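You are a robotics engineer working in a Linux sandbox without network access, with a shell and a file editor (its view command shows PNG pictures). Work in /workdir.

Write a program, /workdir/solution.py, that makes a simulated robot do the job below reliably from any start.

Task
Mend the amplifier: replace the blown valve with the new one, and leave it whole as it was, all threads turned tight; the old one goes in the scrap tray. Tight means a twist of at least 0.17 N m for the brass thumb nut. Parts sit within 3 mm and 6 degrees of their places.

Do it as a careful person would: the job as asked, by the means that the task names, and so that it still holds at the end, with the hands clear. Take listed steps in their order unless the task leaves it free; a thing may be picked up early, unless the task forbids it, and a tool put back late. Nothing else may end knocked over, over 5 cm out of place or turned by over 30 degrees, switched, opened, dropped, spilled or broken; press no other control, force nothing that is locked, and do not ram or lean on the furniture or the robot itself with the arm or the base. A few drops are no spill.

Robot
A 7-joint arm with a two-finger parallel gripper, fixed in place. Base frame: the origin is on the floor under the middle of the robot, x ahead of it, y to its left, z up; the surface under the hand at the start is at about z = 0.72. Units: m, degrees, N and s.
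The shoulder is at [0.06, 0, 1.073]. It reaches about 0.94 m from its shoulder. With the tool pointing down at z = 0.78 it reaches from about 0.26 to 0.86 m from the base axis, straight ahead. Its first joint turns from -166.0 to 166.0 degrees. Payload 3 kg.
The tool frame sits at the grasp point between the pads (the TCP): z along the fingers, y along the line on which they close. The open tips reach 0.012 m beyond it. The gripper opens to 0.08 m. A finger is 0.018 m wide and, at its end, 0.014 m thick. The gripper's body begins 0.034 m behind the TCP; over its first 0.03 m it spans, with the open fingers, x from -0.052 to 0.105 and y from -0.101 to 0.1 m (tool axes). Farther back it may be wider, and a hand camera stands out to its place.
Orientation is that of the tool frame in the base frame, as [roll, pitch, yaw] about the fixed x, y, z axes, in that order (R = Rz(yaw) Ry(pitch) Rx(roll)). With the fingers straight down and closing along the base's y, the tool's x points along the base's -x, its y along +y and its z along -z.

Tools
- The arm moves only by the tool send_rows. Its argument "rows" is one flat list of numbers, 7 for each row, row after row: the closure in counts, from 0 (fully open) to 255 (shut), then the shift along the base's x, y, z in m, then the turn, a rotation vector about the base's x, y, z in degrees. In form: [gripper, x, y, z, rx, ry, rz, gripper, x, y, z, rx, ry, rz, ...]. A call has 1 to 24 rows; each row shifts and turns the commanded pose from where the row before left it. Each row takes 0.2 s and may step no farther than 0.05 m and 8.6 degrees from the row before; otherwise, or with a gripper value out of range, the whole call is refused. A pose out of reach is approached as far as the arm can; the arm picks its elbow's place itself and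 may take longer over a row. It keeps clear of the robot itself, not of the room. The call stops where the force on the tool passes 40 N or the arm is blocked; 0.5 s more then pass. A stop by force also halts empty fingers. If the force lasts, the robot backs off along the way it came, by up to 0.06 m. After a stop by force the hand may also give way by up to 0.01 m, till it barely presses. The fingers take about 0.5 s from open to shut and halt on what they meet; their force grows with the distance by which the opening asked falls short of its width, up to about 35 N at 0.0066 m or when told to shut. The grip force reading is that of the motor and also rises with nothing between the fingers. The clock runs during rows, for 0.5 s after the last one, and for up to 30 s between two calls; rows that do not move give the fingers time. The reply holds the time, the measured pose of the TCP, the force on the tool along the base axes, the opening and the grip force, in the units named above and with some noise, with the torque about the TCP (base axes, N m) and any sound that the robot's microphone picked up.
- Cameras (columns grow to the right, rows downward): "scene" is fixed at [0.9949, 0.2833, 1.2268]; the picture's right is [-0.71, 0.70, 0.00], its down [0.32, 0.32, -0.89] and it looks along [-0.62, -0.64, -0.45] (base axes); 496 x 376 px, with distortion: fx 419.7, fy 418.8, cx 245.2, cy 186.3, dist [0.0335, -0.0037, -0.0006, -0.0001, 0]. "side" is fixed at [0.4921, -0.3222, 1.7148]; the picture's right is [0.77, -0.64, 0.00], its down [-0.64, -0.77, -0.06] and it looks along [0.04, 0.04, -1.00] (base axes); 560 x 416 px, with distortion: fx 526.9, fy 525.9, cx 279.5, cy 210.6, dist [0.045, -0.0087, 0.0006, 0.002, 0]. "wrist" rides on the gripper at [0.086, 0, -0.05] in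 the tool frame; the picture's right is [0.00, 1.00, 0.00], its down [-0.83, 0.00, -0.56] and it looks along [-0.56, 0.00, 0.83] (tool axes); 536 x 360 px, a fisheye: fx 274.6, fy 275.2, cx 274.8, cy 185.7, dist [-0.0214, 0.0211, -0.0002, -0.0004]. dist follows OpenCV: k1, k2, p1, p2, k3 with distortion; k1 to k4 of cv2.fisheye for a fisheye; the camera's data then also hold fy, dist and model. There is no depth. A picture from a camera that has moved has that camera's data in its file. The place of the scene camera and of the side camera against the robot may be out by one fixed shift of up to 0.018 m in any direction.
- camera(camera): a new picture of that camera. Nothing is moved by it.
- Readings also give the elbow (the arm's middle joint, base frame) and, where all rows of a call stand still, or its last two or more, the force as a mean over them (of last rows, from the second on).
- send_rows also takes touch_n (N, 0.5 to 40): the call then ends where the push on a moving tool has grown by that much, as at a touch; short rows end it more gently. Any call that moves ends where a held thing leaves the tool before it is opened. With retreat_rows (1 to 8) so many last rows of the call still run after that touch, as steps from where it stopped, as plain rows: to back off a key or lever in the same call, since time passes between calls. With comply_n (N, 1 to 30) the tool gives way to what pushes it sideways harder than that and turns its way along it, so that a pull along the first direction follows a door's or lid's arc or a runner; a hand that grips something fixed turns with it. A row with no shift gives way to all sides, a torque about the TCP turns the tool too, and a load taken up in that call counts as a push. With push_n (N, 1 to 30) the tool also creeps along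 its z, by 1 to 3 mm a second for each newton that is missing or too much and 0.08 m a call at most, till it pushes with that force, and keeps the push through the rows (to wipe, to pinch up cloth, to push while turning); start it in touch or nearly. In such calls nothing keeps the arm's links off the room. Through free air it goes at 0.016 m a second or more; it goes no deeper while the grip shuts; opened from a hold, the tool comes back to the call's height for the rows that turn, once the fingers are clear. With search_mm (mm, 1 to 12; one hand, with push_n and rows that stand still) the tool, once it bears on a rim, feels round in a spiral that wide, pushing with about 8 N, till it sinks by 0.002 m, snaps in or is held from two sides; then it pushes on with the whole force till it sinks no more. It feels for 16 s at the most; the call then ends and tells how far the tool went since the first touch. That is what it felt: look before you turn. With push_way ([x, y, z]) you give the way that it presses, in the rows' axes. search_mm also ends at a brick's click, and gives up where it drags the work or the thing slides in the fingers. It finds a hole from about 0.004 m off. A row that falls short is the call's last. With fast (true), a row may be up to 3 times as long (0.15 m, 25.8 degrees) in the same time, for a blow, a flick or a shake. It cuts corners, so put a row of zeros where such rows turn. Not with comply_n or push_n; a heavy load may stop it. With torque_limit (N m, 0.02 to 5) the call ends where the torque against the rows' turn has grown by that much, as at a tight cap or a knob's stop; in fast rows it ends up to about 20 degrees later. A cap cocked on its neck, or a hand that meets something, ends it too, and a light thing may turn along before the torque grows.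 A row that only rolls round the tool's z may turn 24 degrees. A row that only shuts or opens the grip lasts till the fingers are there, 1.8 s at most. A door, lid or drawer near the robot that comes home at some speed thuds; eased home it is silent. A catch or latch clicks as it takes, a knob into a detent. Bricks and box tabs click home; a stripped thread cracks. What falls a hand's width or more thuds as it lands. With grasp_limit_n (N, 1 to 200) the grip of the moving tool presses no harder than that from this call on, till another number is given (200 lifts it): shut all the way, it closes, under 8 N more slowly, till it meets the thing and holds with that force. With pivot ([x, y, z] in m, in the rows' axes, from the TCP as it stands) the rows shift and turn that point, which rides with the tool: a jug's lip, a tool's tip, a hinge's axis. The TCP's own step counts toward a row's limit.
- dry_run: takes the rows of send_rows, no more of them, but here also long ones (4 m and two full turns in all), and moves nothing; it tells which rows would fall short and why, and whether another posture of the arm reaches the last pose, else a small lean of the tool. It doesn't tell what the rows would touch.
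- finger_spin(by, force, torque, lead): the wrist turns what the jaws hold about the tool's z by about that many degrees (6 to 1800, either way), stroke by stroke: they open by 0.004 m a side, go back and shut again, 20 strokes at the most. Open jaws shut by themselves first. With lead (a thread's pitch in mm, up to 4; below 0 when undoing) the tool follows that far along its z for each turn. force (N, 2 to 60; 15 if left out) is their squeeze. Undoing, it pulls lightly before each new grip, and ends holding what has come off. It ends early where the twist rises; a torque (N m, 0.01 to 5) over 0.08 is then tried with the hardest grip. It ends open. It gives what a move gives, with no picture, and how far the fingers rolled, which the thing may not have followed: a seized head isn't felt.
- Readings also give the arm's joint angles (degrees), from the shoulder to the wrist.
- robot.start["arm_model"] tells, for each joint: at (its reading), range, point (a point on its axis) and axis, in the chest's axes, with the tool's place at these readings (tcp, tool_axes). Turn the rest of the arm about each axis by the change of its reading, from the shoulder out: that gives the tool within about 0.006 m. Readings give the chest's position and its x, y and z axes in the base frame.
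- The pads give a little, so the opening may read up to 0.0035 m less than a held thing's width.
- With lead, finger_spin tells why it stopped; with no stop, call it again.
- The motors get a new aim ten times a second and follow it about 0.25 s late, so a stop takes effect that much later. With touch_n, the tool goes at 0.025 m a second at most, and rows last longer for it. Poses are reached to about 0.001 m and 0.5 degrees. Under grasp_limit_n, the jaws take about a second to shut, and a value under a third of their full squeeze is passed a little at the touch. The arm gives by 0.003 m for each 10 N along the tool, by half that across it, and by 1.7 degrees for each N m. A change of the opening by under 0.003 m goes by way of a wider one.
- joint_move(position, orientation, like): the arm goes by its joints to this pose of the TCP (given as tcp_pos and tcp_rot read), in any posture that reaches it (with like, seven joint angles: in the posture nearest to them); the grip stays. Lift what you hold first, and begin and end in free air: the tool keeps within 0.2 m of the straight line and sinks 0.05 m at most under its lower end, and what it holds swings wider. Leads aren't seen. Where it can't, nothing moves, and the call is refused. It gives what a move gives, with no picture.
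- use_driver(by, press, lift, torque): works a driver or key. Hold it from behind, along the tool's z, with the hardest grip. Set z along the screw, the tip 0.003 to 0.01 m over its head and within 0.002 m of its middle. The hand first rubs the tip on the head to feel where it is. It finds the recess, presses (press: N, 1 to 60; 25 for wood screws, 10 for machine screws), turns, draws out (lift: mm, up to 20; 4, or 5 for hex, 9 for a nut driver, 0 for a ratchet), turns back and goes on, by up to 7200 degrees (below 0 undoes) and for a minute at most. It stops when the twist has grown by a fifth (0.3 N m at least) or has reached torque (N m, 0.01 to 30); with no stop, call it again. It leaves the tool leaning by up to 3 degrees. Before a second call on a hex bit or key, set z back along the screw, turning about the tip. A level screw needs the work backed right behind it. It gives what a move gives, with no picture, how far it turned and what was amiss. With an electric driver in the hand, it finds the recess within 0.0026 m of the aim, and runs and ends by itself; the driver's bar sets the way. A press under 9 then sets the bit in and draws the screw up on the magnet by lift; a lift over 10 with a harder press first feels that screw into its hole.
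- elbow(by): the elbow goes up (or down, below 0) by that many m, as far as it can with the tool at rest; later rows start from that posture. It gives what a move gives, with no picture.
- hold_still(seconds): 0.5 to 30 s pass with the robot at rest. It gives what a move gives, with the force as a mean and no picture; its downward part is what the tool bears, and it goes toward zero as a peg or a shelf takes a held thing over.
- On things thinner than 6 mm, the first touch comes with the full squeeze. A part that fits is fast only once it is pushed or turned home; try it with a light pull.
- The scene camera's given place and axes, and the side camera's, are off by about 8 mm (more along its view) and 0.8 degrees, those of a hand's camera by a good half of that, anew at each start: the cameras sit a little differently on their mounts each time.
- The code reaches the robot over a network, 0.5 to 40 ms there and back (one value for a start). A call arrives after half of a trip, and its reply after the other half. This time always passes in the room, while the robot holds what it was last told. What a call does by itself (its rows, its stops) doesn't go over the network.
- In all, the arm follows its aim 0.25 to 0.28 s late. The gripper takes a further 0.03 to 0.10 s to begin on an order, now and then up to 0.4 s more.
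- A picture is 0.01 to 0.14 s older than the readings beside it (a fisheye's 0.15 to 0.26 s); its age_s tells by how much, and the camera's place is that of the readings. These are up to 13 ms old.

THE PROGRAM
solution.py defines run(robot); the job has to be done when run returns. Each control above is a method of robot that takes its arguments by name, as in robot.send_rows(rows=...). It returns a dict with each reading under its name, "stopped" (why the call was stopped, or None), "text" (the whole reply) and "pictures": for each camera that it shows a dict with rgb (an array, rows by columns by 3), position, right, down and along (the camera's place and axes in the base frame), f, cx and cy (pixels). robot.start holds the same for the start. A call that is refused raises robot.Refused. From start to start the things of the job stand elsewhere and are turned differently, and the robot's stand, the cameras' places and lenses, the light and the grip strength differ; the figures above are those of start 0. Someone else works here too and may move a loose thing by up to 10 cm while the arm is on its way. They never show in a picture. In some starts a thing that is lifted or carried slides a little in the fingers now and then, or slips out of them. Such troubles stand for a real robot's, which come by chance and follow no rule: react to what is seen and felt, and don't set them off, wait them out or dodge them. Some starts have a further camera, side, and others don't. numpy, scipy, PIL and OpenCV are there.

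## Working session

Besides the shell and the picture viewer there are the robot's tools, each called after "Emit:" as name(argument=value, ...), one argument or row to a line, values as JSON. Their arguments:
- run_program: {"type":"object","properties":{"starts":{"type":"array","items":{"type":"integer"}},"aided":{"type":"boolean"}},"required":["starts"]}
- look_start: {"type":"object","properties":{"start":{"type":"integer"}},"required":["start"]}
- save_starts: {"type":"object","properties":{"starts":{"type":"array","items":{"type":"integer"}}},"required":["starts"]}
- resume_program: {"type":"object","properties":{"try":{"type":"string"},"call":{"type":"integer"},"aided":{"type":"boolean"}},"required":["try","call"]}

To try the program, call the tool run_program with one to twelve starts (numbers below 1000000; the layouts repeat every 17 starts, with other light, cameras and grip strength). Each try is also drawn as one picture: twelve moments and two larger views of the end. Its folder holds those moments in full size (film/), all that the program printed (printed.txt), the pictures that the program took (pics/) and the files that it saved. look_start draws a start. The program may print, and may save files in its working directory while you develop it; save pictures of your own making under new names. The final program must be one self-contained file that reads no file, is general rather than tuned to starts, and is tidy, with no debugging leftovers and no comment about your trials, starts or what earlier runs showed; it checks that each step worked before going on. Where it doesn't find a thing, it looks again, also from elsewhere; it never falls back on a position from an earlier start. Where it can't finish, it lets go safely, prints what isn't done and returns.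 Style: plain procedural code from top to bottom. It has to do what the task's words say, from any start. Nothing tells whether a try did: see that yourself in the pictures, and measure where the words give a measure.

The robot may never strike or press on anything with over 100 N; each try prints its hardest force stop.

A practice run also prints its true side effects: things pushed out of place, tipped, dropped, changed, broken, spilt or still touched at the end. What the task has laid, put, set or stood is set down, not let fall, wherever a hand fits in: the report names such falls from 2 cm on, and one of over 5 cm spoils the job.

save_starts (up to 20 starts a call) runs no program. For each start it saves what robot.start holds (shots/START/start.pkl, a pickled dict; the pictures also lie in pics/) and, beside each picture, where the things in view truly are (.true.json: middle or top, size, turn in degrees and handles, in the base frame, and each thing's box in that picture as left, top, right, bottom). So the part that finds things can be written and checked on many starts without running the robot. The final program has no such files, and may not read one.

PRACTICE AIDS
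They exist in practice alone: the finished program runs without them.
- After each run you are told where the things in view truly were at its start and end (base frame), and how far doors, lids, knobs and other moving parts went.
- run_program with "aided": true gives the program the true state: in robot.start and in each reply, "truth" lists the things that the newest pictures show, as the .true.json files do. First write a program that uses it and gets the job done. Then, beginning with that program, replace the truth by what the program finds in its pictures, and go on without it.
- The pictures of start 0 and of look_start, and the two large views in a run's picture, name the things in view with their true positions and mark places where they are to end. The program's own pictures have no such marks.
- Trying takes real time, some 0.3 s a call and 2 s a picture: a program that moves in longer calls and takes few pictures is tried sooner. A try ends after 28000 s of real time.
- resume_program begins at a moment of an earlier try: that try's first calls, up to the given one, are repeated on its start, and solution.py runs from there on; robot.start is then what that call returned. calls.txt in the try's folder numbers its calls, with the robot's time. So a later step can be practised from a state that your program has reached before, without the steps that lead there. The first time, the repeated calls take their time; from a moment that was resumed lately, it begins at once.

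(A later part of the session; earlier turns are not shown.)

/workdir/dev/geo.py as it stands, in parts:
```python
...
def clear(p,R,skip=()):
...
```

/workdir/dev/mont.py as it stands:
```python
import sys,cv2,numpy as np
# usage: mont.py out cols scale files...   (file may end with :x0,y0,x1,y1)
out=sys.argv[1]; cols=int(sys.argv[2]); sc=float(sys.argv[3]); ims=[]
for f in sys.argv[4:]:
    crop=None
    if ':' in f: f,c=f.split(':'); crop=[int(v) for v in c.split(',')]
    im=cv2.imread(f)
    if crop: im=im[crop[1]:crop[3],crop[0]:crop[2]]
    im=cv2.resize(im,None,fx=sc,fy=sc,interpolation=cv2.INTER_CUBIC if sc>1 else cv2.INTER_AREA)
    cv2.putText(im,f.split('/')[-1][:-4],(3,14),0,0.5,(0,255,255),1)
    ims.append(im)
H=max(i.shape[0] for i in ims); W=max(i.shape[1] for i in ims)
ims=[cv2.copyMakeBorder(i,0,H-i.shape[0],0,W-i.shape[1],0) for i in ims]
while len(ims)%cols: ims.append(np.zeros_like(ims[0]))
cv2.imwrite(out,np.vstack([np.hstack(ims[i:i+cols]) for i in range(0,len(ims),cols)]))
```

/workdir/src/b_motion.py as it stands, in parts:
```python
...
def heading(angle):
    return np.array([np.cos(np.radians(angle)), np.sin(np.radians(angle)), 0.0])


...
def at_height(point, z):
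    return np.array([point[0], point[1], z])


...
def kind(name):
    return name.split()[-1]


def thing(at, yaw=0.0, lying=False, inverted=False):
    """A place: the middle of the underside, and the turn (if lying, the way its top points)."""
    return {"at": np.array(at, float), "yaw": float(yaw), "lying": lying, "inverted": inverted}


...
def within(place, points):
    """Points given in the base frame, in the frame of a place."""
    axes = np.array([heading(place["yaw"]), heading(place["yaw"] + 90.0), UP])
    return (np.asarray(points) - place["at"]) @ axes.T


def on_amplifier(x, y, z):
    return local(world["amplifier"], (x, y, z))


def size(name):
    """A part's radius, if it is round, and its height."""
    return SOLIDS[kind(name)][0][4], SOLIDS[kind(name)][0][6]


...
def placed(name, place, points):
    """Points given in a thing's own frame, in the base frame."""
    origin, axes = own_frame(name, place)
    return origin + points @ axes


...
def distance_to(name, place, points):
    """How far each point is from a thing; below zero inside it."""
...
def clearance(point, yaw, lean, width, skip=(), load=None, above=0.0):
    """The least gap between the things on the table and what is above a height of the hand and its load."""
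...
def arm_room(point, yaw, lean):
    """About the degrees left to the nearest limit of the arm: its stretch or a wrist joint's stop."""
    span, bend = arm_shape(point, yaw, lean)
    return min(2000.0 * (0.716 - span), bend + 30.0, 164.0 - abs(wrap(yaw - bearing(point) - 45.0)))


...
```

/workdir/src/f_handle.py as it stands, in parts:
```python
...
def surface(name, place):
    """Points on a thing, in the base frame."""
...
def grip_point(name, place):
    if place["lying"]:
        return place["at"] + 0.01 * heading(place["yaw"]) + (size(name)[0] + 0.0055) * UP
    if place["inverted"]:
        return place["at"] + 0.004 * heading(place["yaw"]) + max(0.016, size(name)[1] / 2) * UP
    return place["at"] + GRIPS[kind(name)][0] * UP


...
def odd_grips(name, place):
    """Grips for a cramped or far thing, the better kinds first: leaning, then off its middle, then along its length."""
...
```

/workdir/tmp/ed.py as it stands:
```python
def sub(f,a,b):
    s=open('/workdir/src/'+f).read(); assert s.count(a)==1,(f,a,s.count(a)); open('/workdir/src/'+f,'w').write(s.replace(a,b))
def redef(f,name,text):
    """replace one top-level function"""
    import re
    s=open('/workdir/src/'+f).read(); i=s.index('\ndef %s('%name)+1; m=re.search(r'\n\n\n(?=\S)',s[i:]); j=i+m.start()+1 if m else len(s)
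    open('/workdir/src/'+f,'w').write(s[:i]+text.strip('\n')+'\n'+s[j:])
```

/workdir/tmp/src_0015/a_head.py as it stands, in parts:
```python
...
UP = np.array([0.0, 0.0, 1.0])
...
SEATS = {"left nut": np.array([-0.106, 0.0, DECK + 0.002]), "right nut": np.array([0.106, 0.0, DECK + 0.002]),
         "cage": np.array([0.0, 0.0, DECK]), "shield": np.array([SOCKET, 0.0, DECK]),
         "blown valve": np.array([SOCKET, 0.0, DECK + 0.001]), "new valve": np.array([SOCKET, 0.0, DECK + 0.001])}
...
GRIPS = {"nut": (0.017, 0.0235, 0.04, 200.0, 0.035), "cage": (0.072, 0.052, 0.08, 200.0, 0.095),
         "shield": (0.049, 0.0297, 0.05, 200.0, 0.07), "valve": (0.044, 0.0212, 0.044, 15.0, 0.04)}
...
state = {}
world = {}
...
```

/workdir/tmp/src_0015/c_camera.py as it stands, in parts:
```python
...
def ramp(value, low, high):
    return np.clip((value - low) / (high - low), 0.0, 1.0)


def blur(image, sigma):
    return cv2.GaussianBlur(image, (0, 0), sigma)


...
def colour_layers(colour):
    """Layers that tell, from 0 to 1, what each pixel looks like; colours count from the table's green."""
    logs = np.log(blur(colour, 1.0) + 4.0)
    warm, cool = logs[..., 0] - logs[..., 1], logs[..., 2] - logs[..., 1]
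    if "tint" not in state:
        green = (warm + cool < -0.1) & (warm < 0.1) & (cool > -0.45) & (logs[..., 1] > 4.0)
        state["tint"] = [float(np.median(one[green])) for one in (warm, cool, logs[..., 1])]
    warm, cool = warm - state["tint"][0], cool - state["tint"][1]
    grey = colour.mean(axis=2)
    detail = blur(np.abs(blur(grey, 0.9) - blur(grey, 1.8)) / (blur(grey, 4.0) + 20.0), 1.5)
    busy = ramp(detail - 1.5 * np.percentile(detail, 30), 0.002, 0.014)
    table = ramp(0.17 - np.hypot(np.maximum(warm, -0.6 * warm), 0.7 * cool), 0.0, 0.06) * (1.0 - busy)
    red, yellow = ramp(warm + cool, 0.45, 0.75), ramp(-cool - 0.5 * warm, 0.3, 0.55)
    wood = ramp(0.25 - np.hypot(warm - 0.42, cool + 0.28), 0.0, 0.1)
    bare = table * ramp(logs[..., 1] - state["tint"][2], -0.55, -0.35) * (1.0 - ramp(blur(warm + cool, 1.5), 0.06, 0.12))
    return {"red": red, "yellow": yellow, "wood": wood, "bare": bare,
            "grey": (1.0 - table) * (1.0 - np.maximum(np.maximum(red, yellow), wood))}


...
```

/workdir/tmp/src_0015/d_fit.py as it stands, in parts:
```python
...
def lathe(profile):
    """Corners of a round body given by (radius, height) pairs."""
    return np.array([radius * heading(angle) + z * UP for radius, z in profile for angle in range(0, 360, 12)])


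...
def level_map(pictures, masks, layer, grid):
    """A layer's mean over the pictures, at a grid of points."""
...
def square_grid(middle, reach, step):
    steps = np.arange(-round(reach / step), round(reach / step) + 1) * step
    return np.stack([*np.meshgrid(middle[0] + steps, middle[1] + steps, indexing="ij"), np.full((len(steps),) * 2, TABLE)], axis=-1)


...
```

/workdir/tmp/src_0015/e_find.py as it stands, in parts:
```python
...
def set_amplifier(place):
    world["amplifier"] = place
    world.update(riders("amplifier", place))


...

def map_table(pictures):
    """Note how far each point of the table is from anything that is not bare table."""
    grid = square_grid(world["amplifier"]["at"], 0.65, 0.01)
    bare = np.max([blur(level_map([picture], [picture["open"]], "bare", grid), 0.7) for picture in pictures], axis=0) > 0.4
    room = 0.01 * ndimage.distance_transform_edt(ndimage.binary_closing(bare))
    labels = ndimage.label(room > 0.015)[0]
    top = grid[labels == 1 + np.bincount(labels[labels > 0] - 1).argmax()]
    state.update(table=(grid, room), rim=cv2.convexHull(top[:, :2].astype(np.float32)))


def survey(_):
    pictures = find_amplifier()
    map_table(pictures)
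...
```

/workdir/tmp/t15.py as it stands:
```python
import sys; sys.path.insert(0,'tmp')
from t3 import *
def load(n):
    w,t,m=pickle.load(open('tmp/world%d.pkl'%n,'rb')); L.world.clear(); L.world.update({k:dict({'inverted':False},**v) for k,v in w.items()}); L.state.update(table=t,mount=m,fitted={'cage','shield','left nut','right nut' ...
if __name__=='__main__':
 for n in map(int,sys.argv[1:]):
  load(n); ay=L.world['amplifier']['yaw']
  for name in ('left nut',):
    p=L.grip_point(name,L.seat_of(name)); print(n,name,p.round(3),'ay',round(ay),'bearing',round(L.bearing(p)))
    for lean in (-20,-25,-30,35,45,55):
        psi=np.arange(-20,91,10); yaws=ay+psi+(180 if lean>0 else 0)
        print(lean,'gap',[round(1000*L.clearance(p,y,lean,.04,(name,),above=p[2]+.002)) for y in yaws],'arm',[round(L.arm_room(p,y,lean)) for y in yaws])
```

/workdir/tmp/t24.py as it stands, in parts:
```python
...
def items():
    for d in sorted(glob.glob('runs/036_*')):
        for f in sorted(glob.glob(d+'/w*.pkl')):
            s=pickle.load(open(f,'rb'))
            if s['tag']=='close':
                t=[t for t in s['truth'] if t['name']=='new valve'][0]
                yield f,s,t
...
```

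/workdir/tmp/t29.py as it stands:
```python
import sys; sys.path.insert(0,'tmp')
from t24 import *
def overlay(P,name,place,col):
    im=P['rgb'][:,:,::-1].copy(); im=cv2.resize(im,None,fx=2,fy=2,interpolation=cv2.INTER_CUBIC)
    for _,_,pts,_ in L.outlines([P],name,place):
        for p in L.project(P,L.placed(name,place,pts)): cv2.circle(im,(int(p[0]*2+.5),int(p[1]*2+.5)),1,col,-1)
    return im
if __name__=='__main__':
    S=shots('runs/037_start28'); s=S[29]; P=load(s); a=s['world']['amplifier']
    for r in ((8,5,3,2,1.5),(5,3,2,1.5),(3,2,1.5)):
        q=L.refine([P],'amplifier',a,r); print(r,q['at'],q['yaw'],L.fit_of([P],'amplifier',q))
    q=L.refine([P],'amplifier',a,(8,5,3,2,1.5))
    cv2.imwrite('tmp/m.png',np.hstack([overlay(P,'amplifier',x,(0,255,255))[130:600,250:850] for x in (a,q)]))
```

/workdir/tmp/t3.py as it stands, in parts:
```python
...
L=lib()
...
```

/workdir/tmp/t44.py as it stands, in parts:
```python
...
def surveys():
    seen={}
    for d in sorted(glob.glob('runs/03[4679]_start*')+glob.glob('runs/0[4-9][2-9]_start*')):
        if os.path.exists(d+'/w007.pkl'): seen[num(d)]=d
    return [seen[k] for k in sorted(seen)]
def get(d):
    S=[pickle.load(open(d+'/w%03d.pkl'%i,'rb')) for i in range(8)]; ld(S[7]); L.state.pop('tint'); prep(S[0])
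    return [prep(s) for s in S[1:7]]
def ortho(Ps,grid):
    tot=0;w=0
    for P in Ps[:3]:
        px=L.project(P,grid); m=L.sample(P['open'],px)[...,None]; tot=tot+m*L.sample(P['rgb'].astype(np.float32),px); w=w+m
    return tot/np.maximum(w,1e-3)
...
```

View /workdir/tmp/m.png

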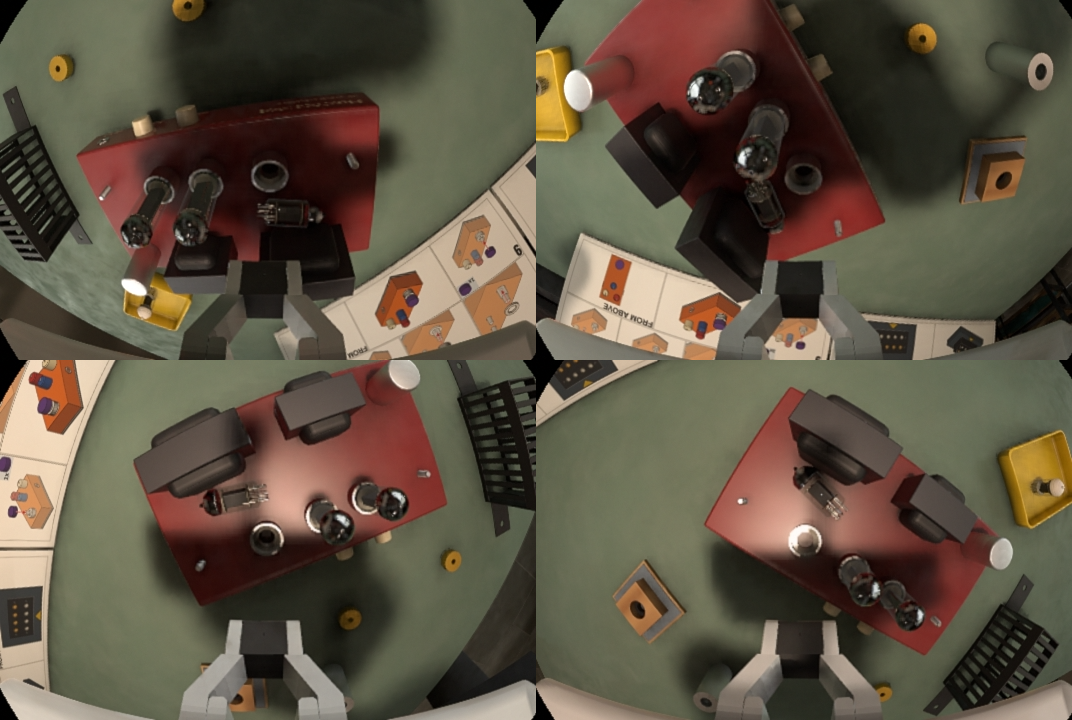

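```bash
cd /workdir && sed -n 1,60p tmp/mock.py | cut -c1-220; cat tmp/reg.py | cut -c1-200
```

```text
# kinematic mock: runs the whole program with ideal mechanics and recorded perception, to catch slips in the code
import sys; sys.path.insert(0,'tmp')
from t15 import *
class Mock:
    class Refused(Exception): pass
    def __init__(s):
        s.p=np.array([.42,-.2,1.12]); s.R=L.attitude(0); s.w=.08; s.t=0; s.start=s.reply()
    def reply(s,stop=None):
        return dict(**{'joint angles':[0]*7},tcp_pos=list(s.p),tcp_rot=list(s.R.as_euler('xyz',degrees=True)),gripper_width=s.w,stopped=stop,text='heard: snap',contact_force=[0,0,0],torque=[0,0,.33],t=s.t)
    def dry_run(s,rows): assert len(rows)<=24*7; return {}
    def send_rows(s,rows,**k):
        rows=np.reshape(rows,(-1,7)); assert len(rows)<=24
        for r in rows:
            assert np.linalg.norm(r[1:4])<=.05 and np.linalg.norm(r[4:])<=8.6,r
            s.p=s.p+r[1:4]; s.R=Rot.from_rotvec(r[4:],degrees=True)*s.R; s.t+=.2
            s.w=max(.08*(1-r[0]/255),L.GRIPS[L.kind(s.name)][1] if s.name in L.SEATS else 0)
        s.t+=.5
        return s.reply()
for d in FULL:
    if len(sys.argv)>1 and str(num(d)) not in sys.argv[1:]: continue
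    L=lib(); import t15; t15.L=L; m=Mock(); m.name=''; out=[]; t0=time.time()
    def survey(_): load(num(d))
    L.survey=survey; L.take_picture=lambda:None; L.confirm=lambda n:None; L.check_amplifier=lambda:L.amplifier_view(0); L.find=lambda n:None; L.top_height=lambda n:0
    def td(depth,force=0):
        z=(L.state['tcp']+L.state['turn'].apply(L.state['foot']))[2]; n=L.state['held']
        floor=L.seat_of(n)['at'][2]+(.0065 if 'nut' in n else 0) if L.apart(L.state['tcp'],L.seat_of(n)['at'])<.01 else .72
        L.shift((floor-z)*L.UP); return True
    L.touch_down=td
    g=L.grasp
    def grasp(name,*a): m.name=name; g(name,*a)
    L.grasp=grasp; r=L.release
    def release(name,place):
        r(name,place)
        if place['at'][2]<.73: out.append('%s(%.2f,%.2f r%.2f)'%(name[:3]+'L'*place['lying'],*((place['at']-L.world['amplifier']['at'])@np.array([L.heading(L.world['amplifier']['yaw']+a) for a in (0,90)]).T),L.apart(plac
    L.release=release
    L.run(m); print(num(d),'t%.0f cpu %.0f'%(m.t,time.time()-t0),*out)
import sys; sys.path.insert(0,'tmp')
from t29 import *
from multiprocessing import Pool
TN={'cage':'valve cage','shield':'valve shield','left nut':'brass thumb nut','right nut':'brass thumb nut','tray':'scrap tray','holder':'spare valve holder'}
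def ld(s):
    P=load(s); L.state.update(fallen=set(),unsure=set())
    for k in ('load',):
        if k in s['extra']: L.state[k]=s['extra'][k]; P=prep(s)
    return P
def pairs(kindname,pat='runs/0[34]*_start*'):
    out=[]
    for d in sorted(glob.glob(pat)):
        if int(d[5:8])<36: continue
        fs=sorted(glob.glob(d+'/w*.pkl')); tags=[pickle.load(open(f,'rb'))['tag'] for f in fs]; i=0
        while i<len(fs)-1:
            t=tags[i].split('/')[-1]
            if t.startswith('inspect:') and t.endswith(kindname) and tags[i+1]==tags[i]: out.append((fs[i],fs[i+1],t[8:])); i+=2
            else: i+=1
    return out
def one(a):
    S=[pickle.load(open(f,'rb')) for f in a[:2]]; name=a[2]
    Ps=[ld(s) for s in S]
    T=[t for s in S for t in s['truth'] or [] if t['name']==TN.get(name,name) and 'centre' in t]
    lens,ax=L.camera_pose(Ps[0]); aim=lens+ax[:,2]*(lens[2]-.745)/-ax[2,2]; aim[2]=.72
    found=L.candidates(Ps,name,aim,.13,3)
    s='%s %s '%(a[0][5:-4],name)
    if not T: return s+'no truth '+' '.join('%.2f'%v for v,_ in found)
    t=min(T,key=lambda t:L.apart(t['centre'],aim))
    s+='off %.0f tilt %s '%(1000*L.apart(t['centre'],aim),t.get('tilt',0))
    if not found: return s+'NONE'
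    p=found[0][1]; p=p if p['lying'] else L.refine(Ps,name,p)
    return s+'err %.1f yaw %.1f %s| '%(1000*L.apart(p['at'],t['centre']),L.wrap(2*(p['yaw']-t['yaw']))/2,'L' if p['lying'] else '')+' '.join('%.2f'%v for v,_ in found)
if __name__=='__main__':
    with Pool(4) as p:
        for r in p.map(one,pairs(sys.argv[1])): print(r)
```

```bash
cd /workdir && cat tmp/t15.py | cut -c1-200 | head -30; cat tmp/t29.py | cut -c1-200 | head -30; cat tmp/lib*.py 2>/dev/null | head -20
```

```text
import sys; sys.path.insert(0,'tmp')
from t3 import *
def load(n):
    w,t,m=pickle.load(open('tmp/world%d.pkl'%n,'rb')); L.world.clear(); L.world.update({k:dict({'inverted':False},**v) for k,v in w.items()}); L.state.update(table=t,mount=m,fitted={'cage','shield','l
if __name__=='__main__':
 for n in map(int,sys.argv[1:]):
  load(n); ay=L.world['amplifier']['yaw']
  for name in ('left nut',):
    p=L.grip_point(name,L.seat_of(name)); print(n,name,p.round(3),'ay',round(ay),'bearing',round(L.bearing(p)))
    for lean in (-20,-25,-30,35,45,55):
        psi=np.arange(-20,91,10); yaws=ay+psi+(180 if lean>0 else 0)
        print(lean,'gap',[round(1000*L.clearance(p,y,lean,.04,(name,),above=p[2]+.002)) for y in yaws],'arm',[round(L.arm_room(p,y,lean)) for y in yaws])
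import sys; sys.path.insert(0,'tmp')
from t24 import *
def overlay(P,name,place,col):
    im=P['rgb'][:,:,::-1].copy(); im=cv2.resize(im,None,fx=2,fy=2,interpolation=cv2.INTER_CUBIC)
    for _,_,pts,_ in L.outlines([P],name,place):
        for p in L.project(P,L.placed(name,place,pts)): cv2.circle(im,(int(p[0]*2+.5),int(p[1]*2+.5)),1,col,-1)
    return im
if __name__=='__main__':
    S=shots('runs/037_start28'); s=S[29]; P=load(s); a=s['world']['amplifier']
    for r in ((8,5,3,2,1.5),(5,3,2,1.5),(3,2,1.5)):
        q=L.refine([P],'amplifier',a,r); print(r,q['at'],q['yaw'],L.fit_of([P],'amplifier',q))
    q=L.refine([P],'amplifier',a,(8,5,3,2,1.5))
    cv2.imwrite('tmp/m.png',np.hstack([overlay(P,'amplifier',x,(0,255,255))[130:600,250:850] for x in (a,q)]))
"""Replace the blown valve of the amplifier and close the amplifier again."""

from collections import Counter
from itertools import product

import cv2
import numpy as np
from scipy import ndimage, optimize
from scipy.spatial.transform import Rotation

SHOULDER = np.array([0.06, 0.0, 1.073])
LENS = np.array([0.086, 0.0, -0.05])
GAZE = np.array([-0.562, 0.0, 0.827])
UP = np.array([0.0, 0.0, 1.0])
TABLE = 0.72

# The amplifier's frame lies on the table under the cage: x along the cage, y to the back.
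DECK = 0.048
SOCKET = -0.044
SEATS = {"left nut": np.array([-0.106, 0.0, DECK + 0.002]), "right nut": np.array([0.106, 0.0, DECK + 0.002]),
```

```bash
cd /workdir && cat > tmp/cov.py <<'E'
import sys; sys.path.insert(0,'tmp')
from t15 import *
from itertools import product
from multiprocessing import Pool
def att(yaw,lean=0.0): return Rot.from_euler("ZXY",[yaw,np.imag(lean),np.real(lean)+180.0],degrees=True)
L.attitude=att
def scene(name):
    L.world.clear(); L.state.update(fitted={'shield':{'blown valve'},'blown valve':set(),'left nut':{'cage'},'right nut':{'cage'}}[name],fallen={name},unsure=set())
    L.set_amplifier(L.thing((.62,0,.72),-90))
def sample(name,rng):
    while 1:
        c=L.SEATS[name][:2]+rng.normal(0,.035,2)
        if not(abs(c[0])<.127 and -.035<c[1]<.107): continue
        p=L.thing(L.on_amplifier(*c,L.DECK),rng.uniform(0,360),rng.random()<(.3 if 'nut' in name else .85))
        r,h=L.size(name); pts=L.placed(name,p,L.lathe([(r*k,z) for k in (.3,.95) for z in np.linspace(.003,h-.001,8)]))
        pts=pts[pts[:,2]>.772]
        if all(L.distance_to(o,q,pts).min()>0 for o,q in L.world.items()): return p
def best(name,p,turns,offs,rises,leans):
    pts=L.surface(name,p); top=(-1,)
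    mid=L.at_height(p['at'],max(L.grip_point(name,p)[2],p['at'][2]+.0175))
    for t,o,z,l in product(turns,offs,rises,leans):
        yaw=p['yaw']+t
        g=np.ptp(pts@L.heading(yaw+90))+.4*L.size(name)[0] if p['lying'] else L.GRIPS[L.kind(name)][1]
        q=mid+o*L.heading(yaw)+z*L.UP
        if L.arm_room(q,yaw,np.real(l))<8: continue
        top=max(top,(L.clearance(q,yaw,l,min(g+.01,.08),(name,)),t,o,z,str(l)))
        if top[0]>.002: break
    return top
def one(a):
    name,i=a; scene(name); p=sample(name,np.random.default_rng(i)); L.world[name]=p
    f0=next(L.odd_grips(name,p),None) is not None
    if f0: return name,0,p
    r=L.size(name)[0]; nut='nut' in name
    T=range(0,360,15) if nut or not p['lying'] else (0,180,15,-15,165,195,90,-90,75,105,-75,-105)
    O=(0,-.004,.004) if nut or not p['lying'] else (0,-.008,.008,-.016,.016)
    b=best(name,p,T,O,(0,.003),(0,-10,10,-20,20,-30,30,45,-40))
    if b[0]>.002: return name,1,p,b
    b=best(name,p,T,O,(.003,.006),[l+1j*s for l in (0,-15,15,-30,30,45) for s in (-12,12)])
    return name,2 if b[0]>.002 else 3,p,b
if __name__=='__main__':
  with Pool(2) as P:
    for name in sys.argv[1:]:
        R=P.map(one,[(name,i) for i in range(60)]); print(name,np.bincount([r[1] for r in R],minlength=4))
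        for r in R:
            if r[1]: 
                scene(name); q=L.within(L.world['amplifier'],r[2]['at'])*1000; print('  ',r[1],'x%.0f y%.0f'%(q[0],q[1]),'L%.0f'%((r[2]['yaw']+90)%180) if r[2]['lying'] else 'up','%.1f'%(1000*r[3][0]),r[3][1:],end=';')
        print()
E
time python3 tmp/cov.py 'blown valve' shield 'left nut'
```

```text
blown valve [38 14  1  7]
   3 x19 y40 L158 1.3 (-75, 0, 0.006, '12j');   1 x-21 y52 up 2.3 (45, 0, 0, '0');   1 x-83 y-25 L28 4.1 (0, 0.008, 0, '-10');   1 x-30 y-23 L37 4.2 (15, 0.016, 0, '0');   3 x-13 y33 L3 1.5 (-90, 0, 0.006, '12j');   1 x-88 y24 L82 3.1 (15, 0, 0.003, '0');   1 x-86 y-29 L23 2.0 (0, -0.008, 0, '-10');   3 x-52 y29 L161 0.6 (105, -0.008, 0.006, '12j');   1 x-89 y34 L166 2.5 (-75, 0, 0, '0');   1 x-40 y36 L0 2.4 (90, 0, 0, '0');   3 x-12 y26 L46 -5.2 (-15, 0.016, 0.003, '(15-12j)');   1 x-99 y35 L2 2.2 (0, -0.016, 0.003, '-40');   1 x15 y-32 L159 3.6 (90, 0, 0, '10');   1 x-85 y12 L144 4.1 (90, 0.016, 0, '10');   1 x-71 y9 L99 2.7 (0, -0.016, 0, '0');   1 x-79 y18 L53 2.1 (0, 0.016, 0, '10');   2 x-67 y3 L77 2.7 (-105, -0.016, 0.006, '-12j');   3 x-18 y12 L81 0.2 (195, 0.016, 0.006, '12j');   3 x33 y25 L34 -0.4 (75, 0.016, 0.006, '-12j');   1 x-73 y8 L97 2.4 (0, -0.016, 0.003, '0');   1 x-74 y11 L83 2.5 (195, -0.016, 0, '0');   3 x-33 y27 L158 -2.0 (105, 0, 0.006, '(-15-12j)');
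shield [54  4  1  1]
   2 x-70 y13 L65 3.7 (15, -0.016, 0.006, '12j');   1 x-89 y34 L166 4.5 (105, 0, 0.003, '0');   3 x24 y-17 up -1.4 (240, 0.004, 0.006, '-12j');   1 x-73 y8 L97 2.4 (0, -0.016, 0.003, '0');   1 x-74 y11 L83 4.3 (15, 0.016, 0.003, '0');   1 x-78 y6 L72 4.8 (-15, 0.016, 0, '10');
left nut [37 17  2  4]
   2 x-94 y29 up 3.0 (60, 0.004, 0.006, '(15+12j)');   2 x-99 y-18 L23 2.5 (15, -0.004, 0.006, '(-30+12j)');   1 x-91 y-20 up 3.6 (60, 0, 0.003, '45');   1 x-96 y19 up 2.4 (105, 0, 0.003, '30');   1 x-89 y-16 up 2.7 (150, 0.004, 0.003, '45');   1 x-91 y-12 up 3.7 (60, 0, 0.003, '45');   1 x-92 y-18 up 2.0 (15, 0, 0.003, '-40');   1 x-85 y-17 L129 3.5 (60, 0, 0.003, '-40');   1 x-88 y-10 L71 3.6 (120, 0, 0.003, '30');   3 x-77 y-4 up 1.5 (210, 0.004, 0.006, '(30-12j)');   1 x-87 y8 L136 2.6 (45, 0, 0.003, '45');   1 x-105 y32 up 4.1 (120, 0, 0.003, '20');   3 x-93 y35 up -0.8 (90, 0.004, 0.006, '(45-12j)');   1 x-92 y-20 L57 3.2 (135, -0.004, 0.003, '30');   3 x-84 y17 L4 0.2 (180, 0.004, 0.006, '(30-12j)');   1 x-89 y15 up 2.1 (30, 0.004, 0.003, '45');   1 x-106 y18 up 3.2 (0, 0.004, 0.003, '-30');   3 x-80 y33 up -3.6 (150, 0, 0.006, '(-15+12j)');   1 x-97 y24 up 3.6 (105, 0, 0.003, '30');   1 x-93 y-18 up 2.8 (105, 0, 0.003, '45');   1 x-89 y-17 up 3.5 (75, 0, 0.003, '-40');   1 x-87 y-24 L46 2.9 (135, 0, 0.003, '45');   1 x-94 y16 up 2.8 (0, -0.004, 0.003, '-40');
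real	0m22.687s
user	0m42.720s
sys	0m0.103s
```

```bash
cd /workdir && ls runs/047_start9/film | head -20; python3 dev/mont.py tmp/m.png 2 1 runs/047_start9/w055.png runs/047_start9/w051.png runs/047_start9/w002.png $(ls runs/047_start9/film/*.png | tail -1)
```

```text
00_0s.png
01_27s.png
02_66s.png
03_91s.png
04_128s.png
05_159s.png
06_231s.png
07_290s.png
08_404s.png
09_504s.png
10_656s.png
11_692s.png
```

View /workdir/tmp/m.png

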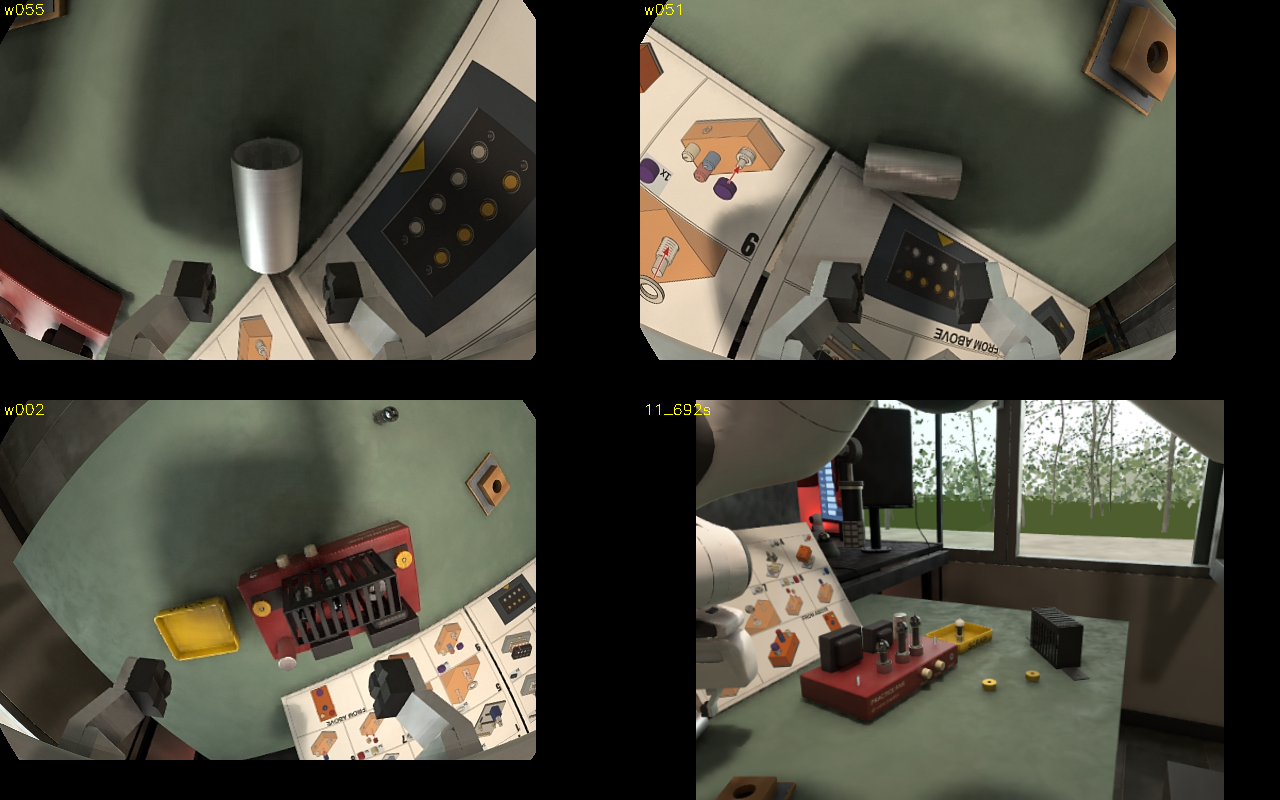

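```bash
cd /workdir && cat tmp/t44.py | cut -c1-220; grep -n "def load\|def shots\|def prep" -A6 tmp/t24.py | cut -c1-220
```

```text
import sys; sys.path.insert(0,'tmp')
from reg import *
import os
def surveys():
    seen={}
    for d in sorted(glob.glob('runs/03[4679]_start*')+glob.glob('runs/0[4-9][2-9]_start*')):
        if os.path.exists(d+'/w007.pkl'): seen[num(d)]=d
    return [seen[k] for k in sorted(seen)]
def get(d):
    S=[pickle.load(open(d+'/w%03d.pkl'%i,'rb')) for i in range(8)]; ld(S[7]); L.state.pop('tint'); prep(S[0])
    return [prep(s) for s in S[1:7]]
def ortho(Ps,grid):
    tot=0;w=0
    for P in Ps[:3]:
        px=L.project(P,grid); m=L.sample(P['open'],px)[...,None]; tot=tot+m*L.sample(P['rgb'].astype(np.float32),px); w=w+m
    return tot/np.maximum(w,1e-3)
def tile(d):
    Ps=get(d); L.map_table(Ps); grid,room=L.state['table']
    g=L.square_grid(L.world['amplifier']['at'],.65,.005); im=ortho(Ps,g); im=np.clip(im*110/np.percentile(im,70),0,255).astype(np.uint8)[:,:,::-1].copy()
    for c in cv2.findContours(cv2.resize((room>.025).astype(np.uint8),im.shape[:2],interpolation=0),cv2.RETR_LIST,1)[0]: cv2.polylines(im,[c],True,(255,0,0))
    cv2.polylines(im,[((L.state['rim'][:,0]-g[0,0,:2])/.005).astype(np.int32)[:,::-1].copy()],True,(0,0,255))
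    cv2.putText(im,str(num(d)),(3,14),0,.5,(0,255,255)); return im
if __name__=='__main__':
    with Pool(2) as p: ims=p.map(tile,surveys())
    while len(ims)%6: ims.append(ims[0]*0)
    cv2.imwrite('tmp/m.png',np.vstack([np.hstack(ims[i:i+6]) for i in range(0,len(ims),6)]))
10:def load(s):
11-    setup(None); L.state.update(mount=s['mount'],tint=(list(s['extra']['tint'])+[4.7])[:3],fitted=set(s['extra']['fitted'])); L.world.update({k:dict({'inverted':False},**v) for k,v in s['world'].items()}); return prep
12-def strip(P,place,z=.011):
13-    xs=np.arange(-.042,.0421,.0004); ys=np.arange(-.016,.0161,.0004)
14-    g=np.stack([*np.meshgrid(xs,ys),np.full((len(ys),len(xs)),z)],-1)
15-    return L.sample(P['rgb'].astype(np.float32),L.project(P,L.local(place,g)))
16-if __name__=='__main__':
```

```bash
cd /workdir && python3 - <<'E'
import sys; sys.path.insert(0,'tmp')
from ed import *
sub('c_camera.py','''    return {"red": red, "yellow": yellow, "wood": wood, "bare": bare,
''','''    paper = ramp(logs[..., 1] - state["tint"][2], 0.0, 0.2) * ramp(warm, 0.08, 0.14) * (1.0 - np.maximum(red, yellow))
    return {"red": red, "yellow": yellow, "wood": wood, "bare": bare, "paper": paper,
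''')
redef('e_find.py','map_table','''def map_table(pictures):
    """Note how far each point of the table is from anything that is not bare table, and where sheets of paper lean."""
    grid = square_grid(world["amplifier"]["at"], 0.65, 0.01)
    bare, paper = (np.max([blur(level_map([picture], [picture["open"]], layer, grid), 0.7) for picture in pictures], axis=0) > 0.4
                   for layer in ("bare", "paper"))
    room = 0.01 * ndimage.distance_transform_edt(ndimage.binary_closing(bare))
    labels = ndimage.label(room > 0.015)[0]
    top = labels == 1 + np.bincount(labels[labels > 0] - 1).argmax()
    sheets = ndimage.binary_opening(ndimage.maximum_filter(paper & ~top, 9), np.ones((17, 17))) & ~top
    slope = np.minimum(0.014 * (ndimage.distance_transform_edt(~top) - 2.0), 0.28)
    state.update(table=(grid, room), rim=cv2.convexHull(grid[top][:, :2].astype(np.float32)), sheets=sheets * slope)
''')
E
cat > tmp/t50.py <<'E'
import sys; sys.path.insert(0,'tmp')
from t44 import *
def tile2(d):
    Ps=get(d); L.map_table(Ps); h=L.state['sheets']
    g=L.square_grid(L.world['amplifier']['at'],.65,.00667); im=ortho(Ps,g); im=np.clip(im*110/np.percentile(im,70),0,255).astype(np.uint8)[:,:,::-1].copy()
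    for v,col in ((.005,(255,0,0)),(.08,(0,0,255))):
        for c in cv2.findContours(cv2.resize((h>v).astype(np.uint8),im.shape[:2],interpolation=0),cv2.RETR_LIST,1)[0]: cv2.polylines(im,[c],True,col)
    cv2.putText(im,str(num(d)),(3,14),0,.5,(0,255,255)); return im
if __name__=='__main__':
    with Pool(2) as p: ims=p.map(tile2,surveys()[-24:])
    while len(ims)%6: ims.append(ims[0]*0)
    cv2.imwrite('tmp/m.png',np.vstack([np.hstack(ims[i:i+6]) for i in range(0,len(ims),6)]))
E
python3 tmp/t50.py
```

```text
(no output)
```

View /workdir/tmp/m.png

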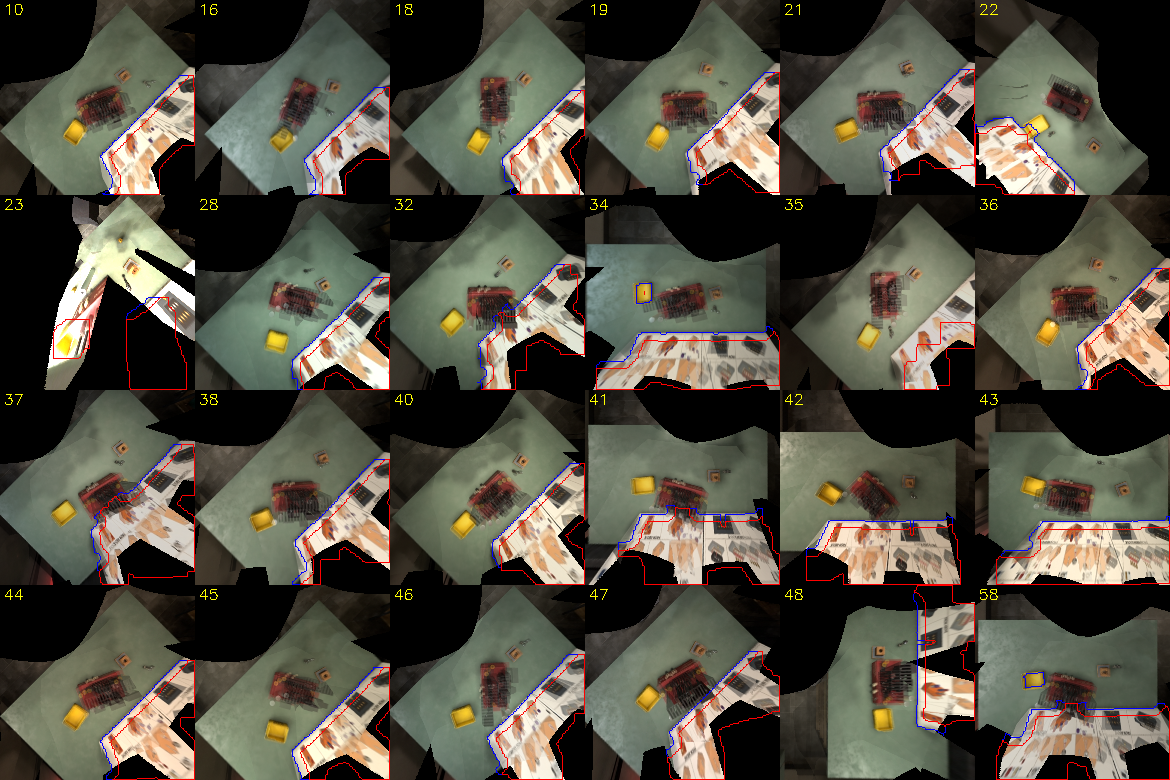

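```bash
cd /workdir && python3 - <<'E'
import sys; sys.path.insert(0,'tmp')
from ed import *
sub('e_find.py','''    sheets = ndimage.binary_opening(ndimage.maximum_filter(paper & ~top, 9), np.ones((17, 17))) & ~top
    slope = np.minimum(0.014 * (ndimage.distance_transform_edt(~top) - 2.0), 0.28)
    state.update(table=(grid, room), rim=cv2.convexHull(grid[top][:, :2].astype(np.float32)), sheets=sheets * slope)
''','''    paper &= ~top & (distance_to("amplifier", world["amplifier"], grid + 0.02 * UP) > 0.02)
    sheets = ndimage.grey_opening(ndimage.grey_closing(paper, 13), 11)
    state.update(table=(grid, room), rim=cv2.convexHull(grid[top][:, :2].astype(np.float32)),
                 sheets=np.minimum(0.013 * ndimage.distance_transform_edt(sheets), 0.27))
''')
E
python3 tmp/t50.py
```

```text
(no output)
```

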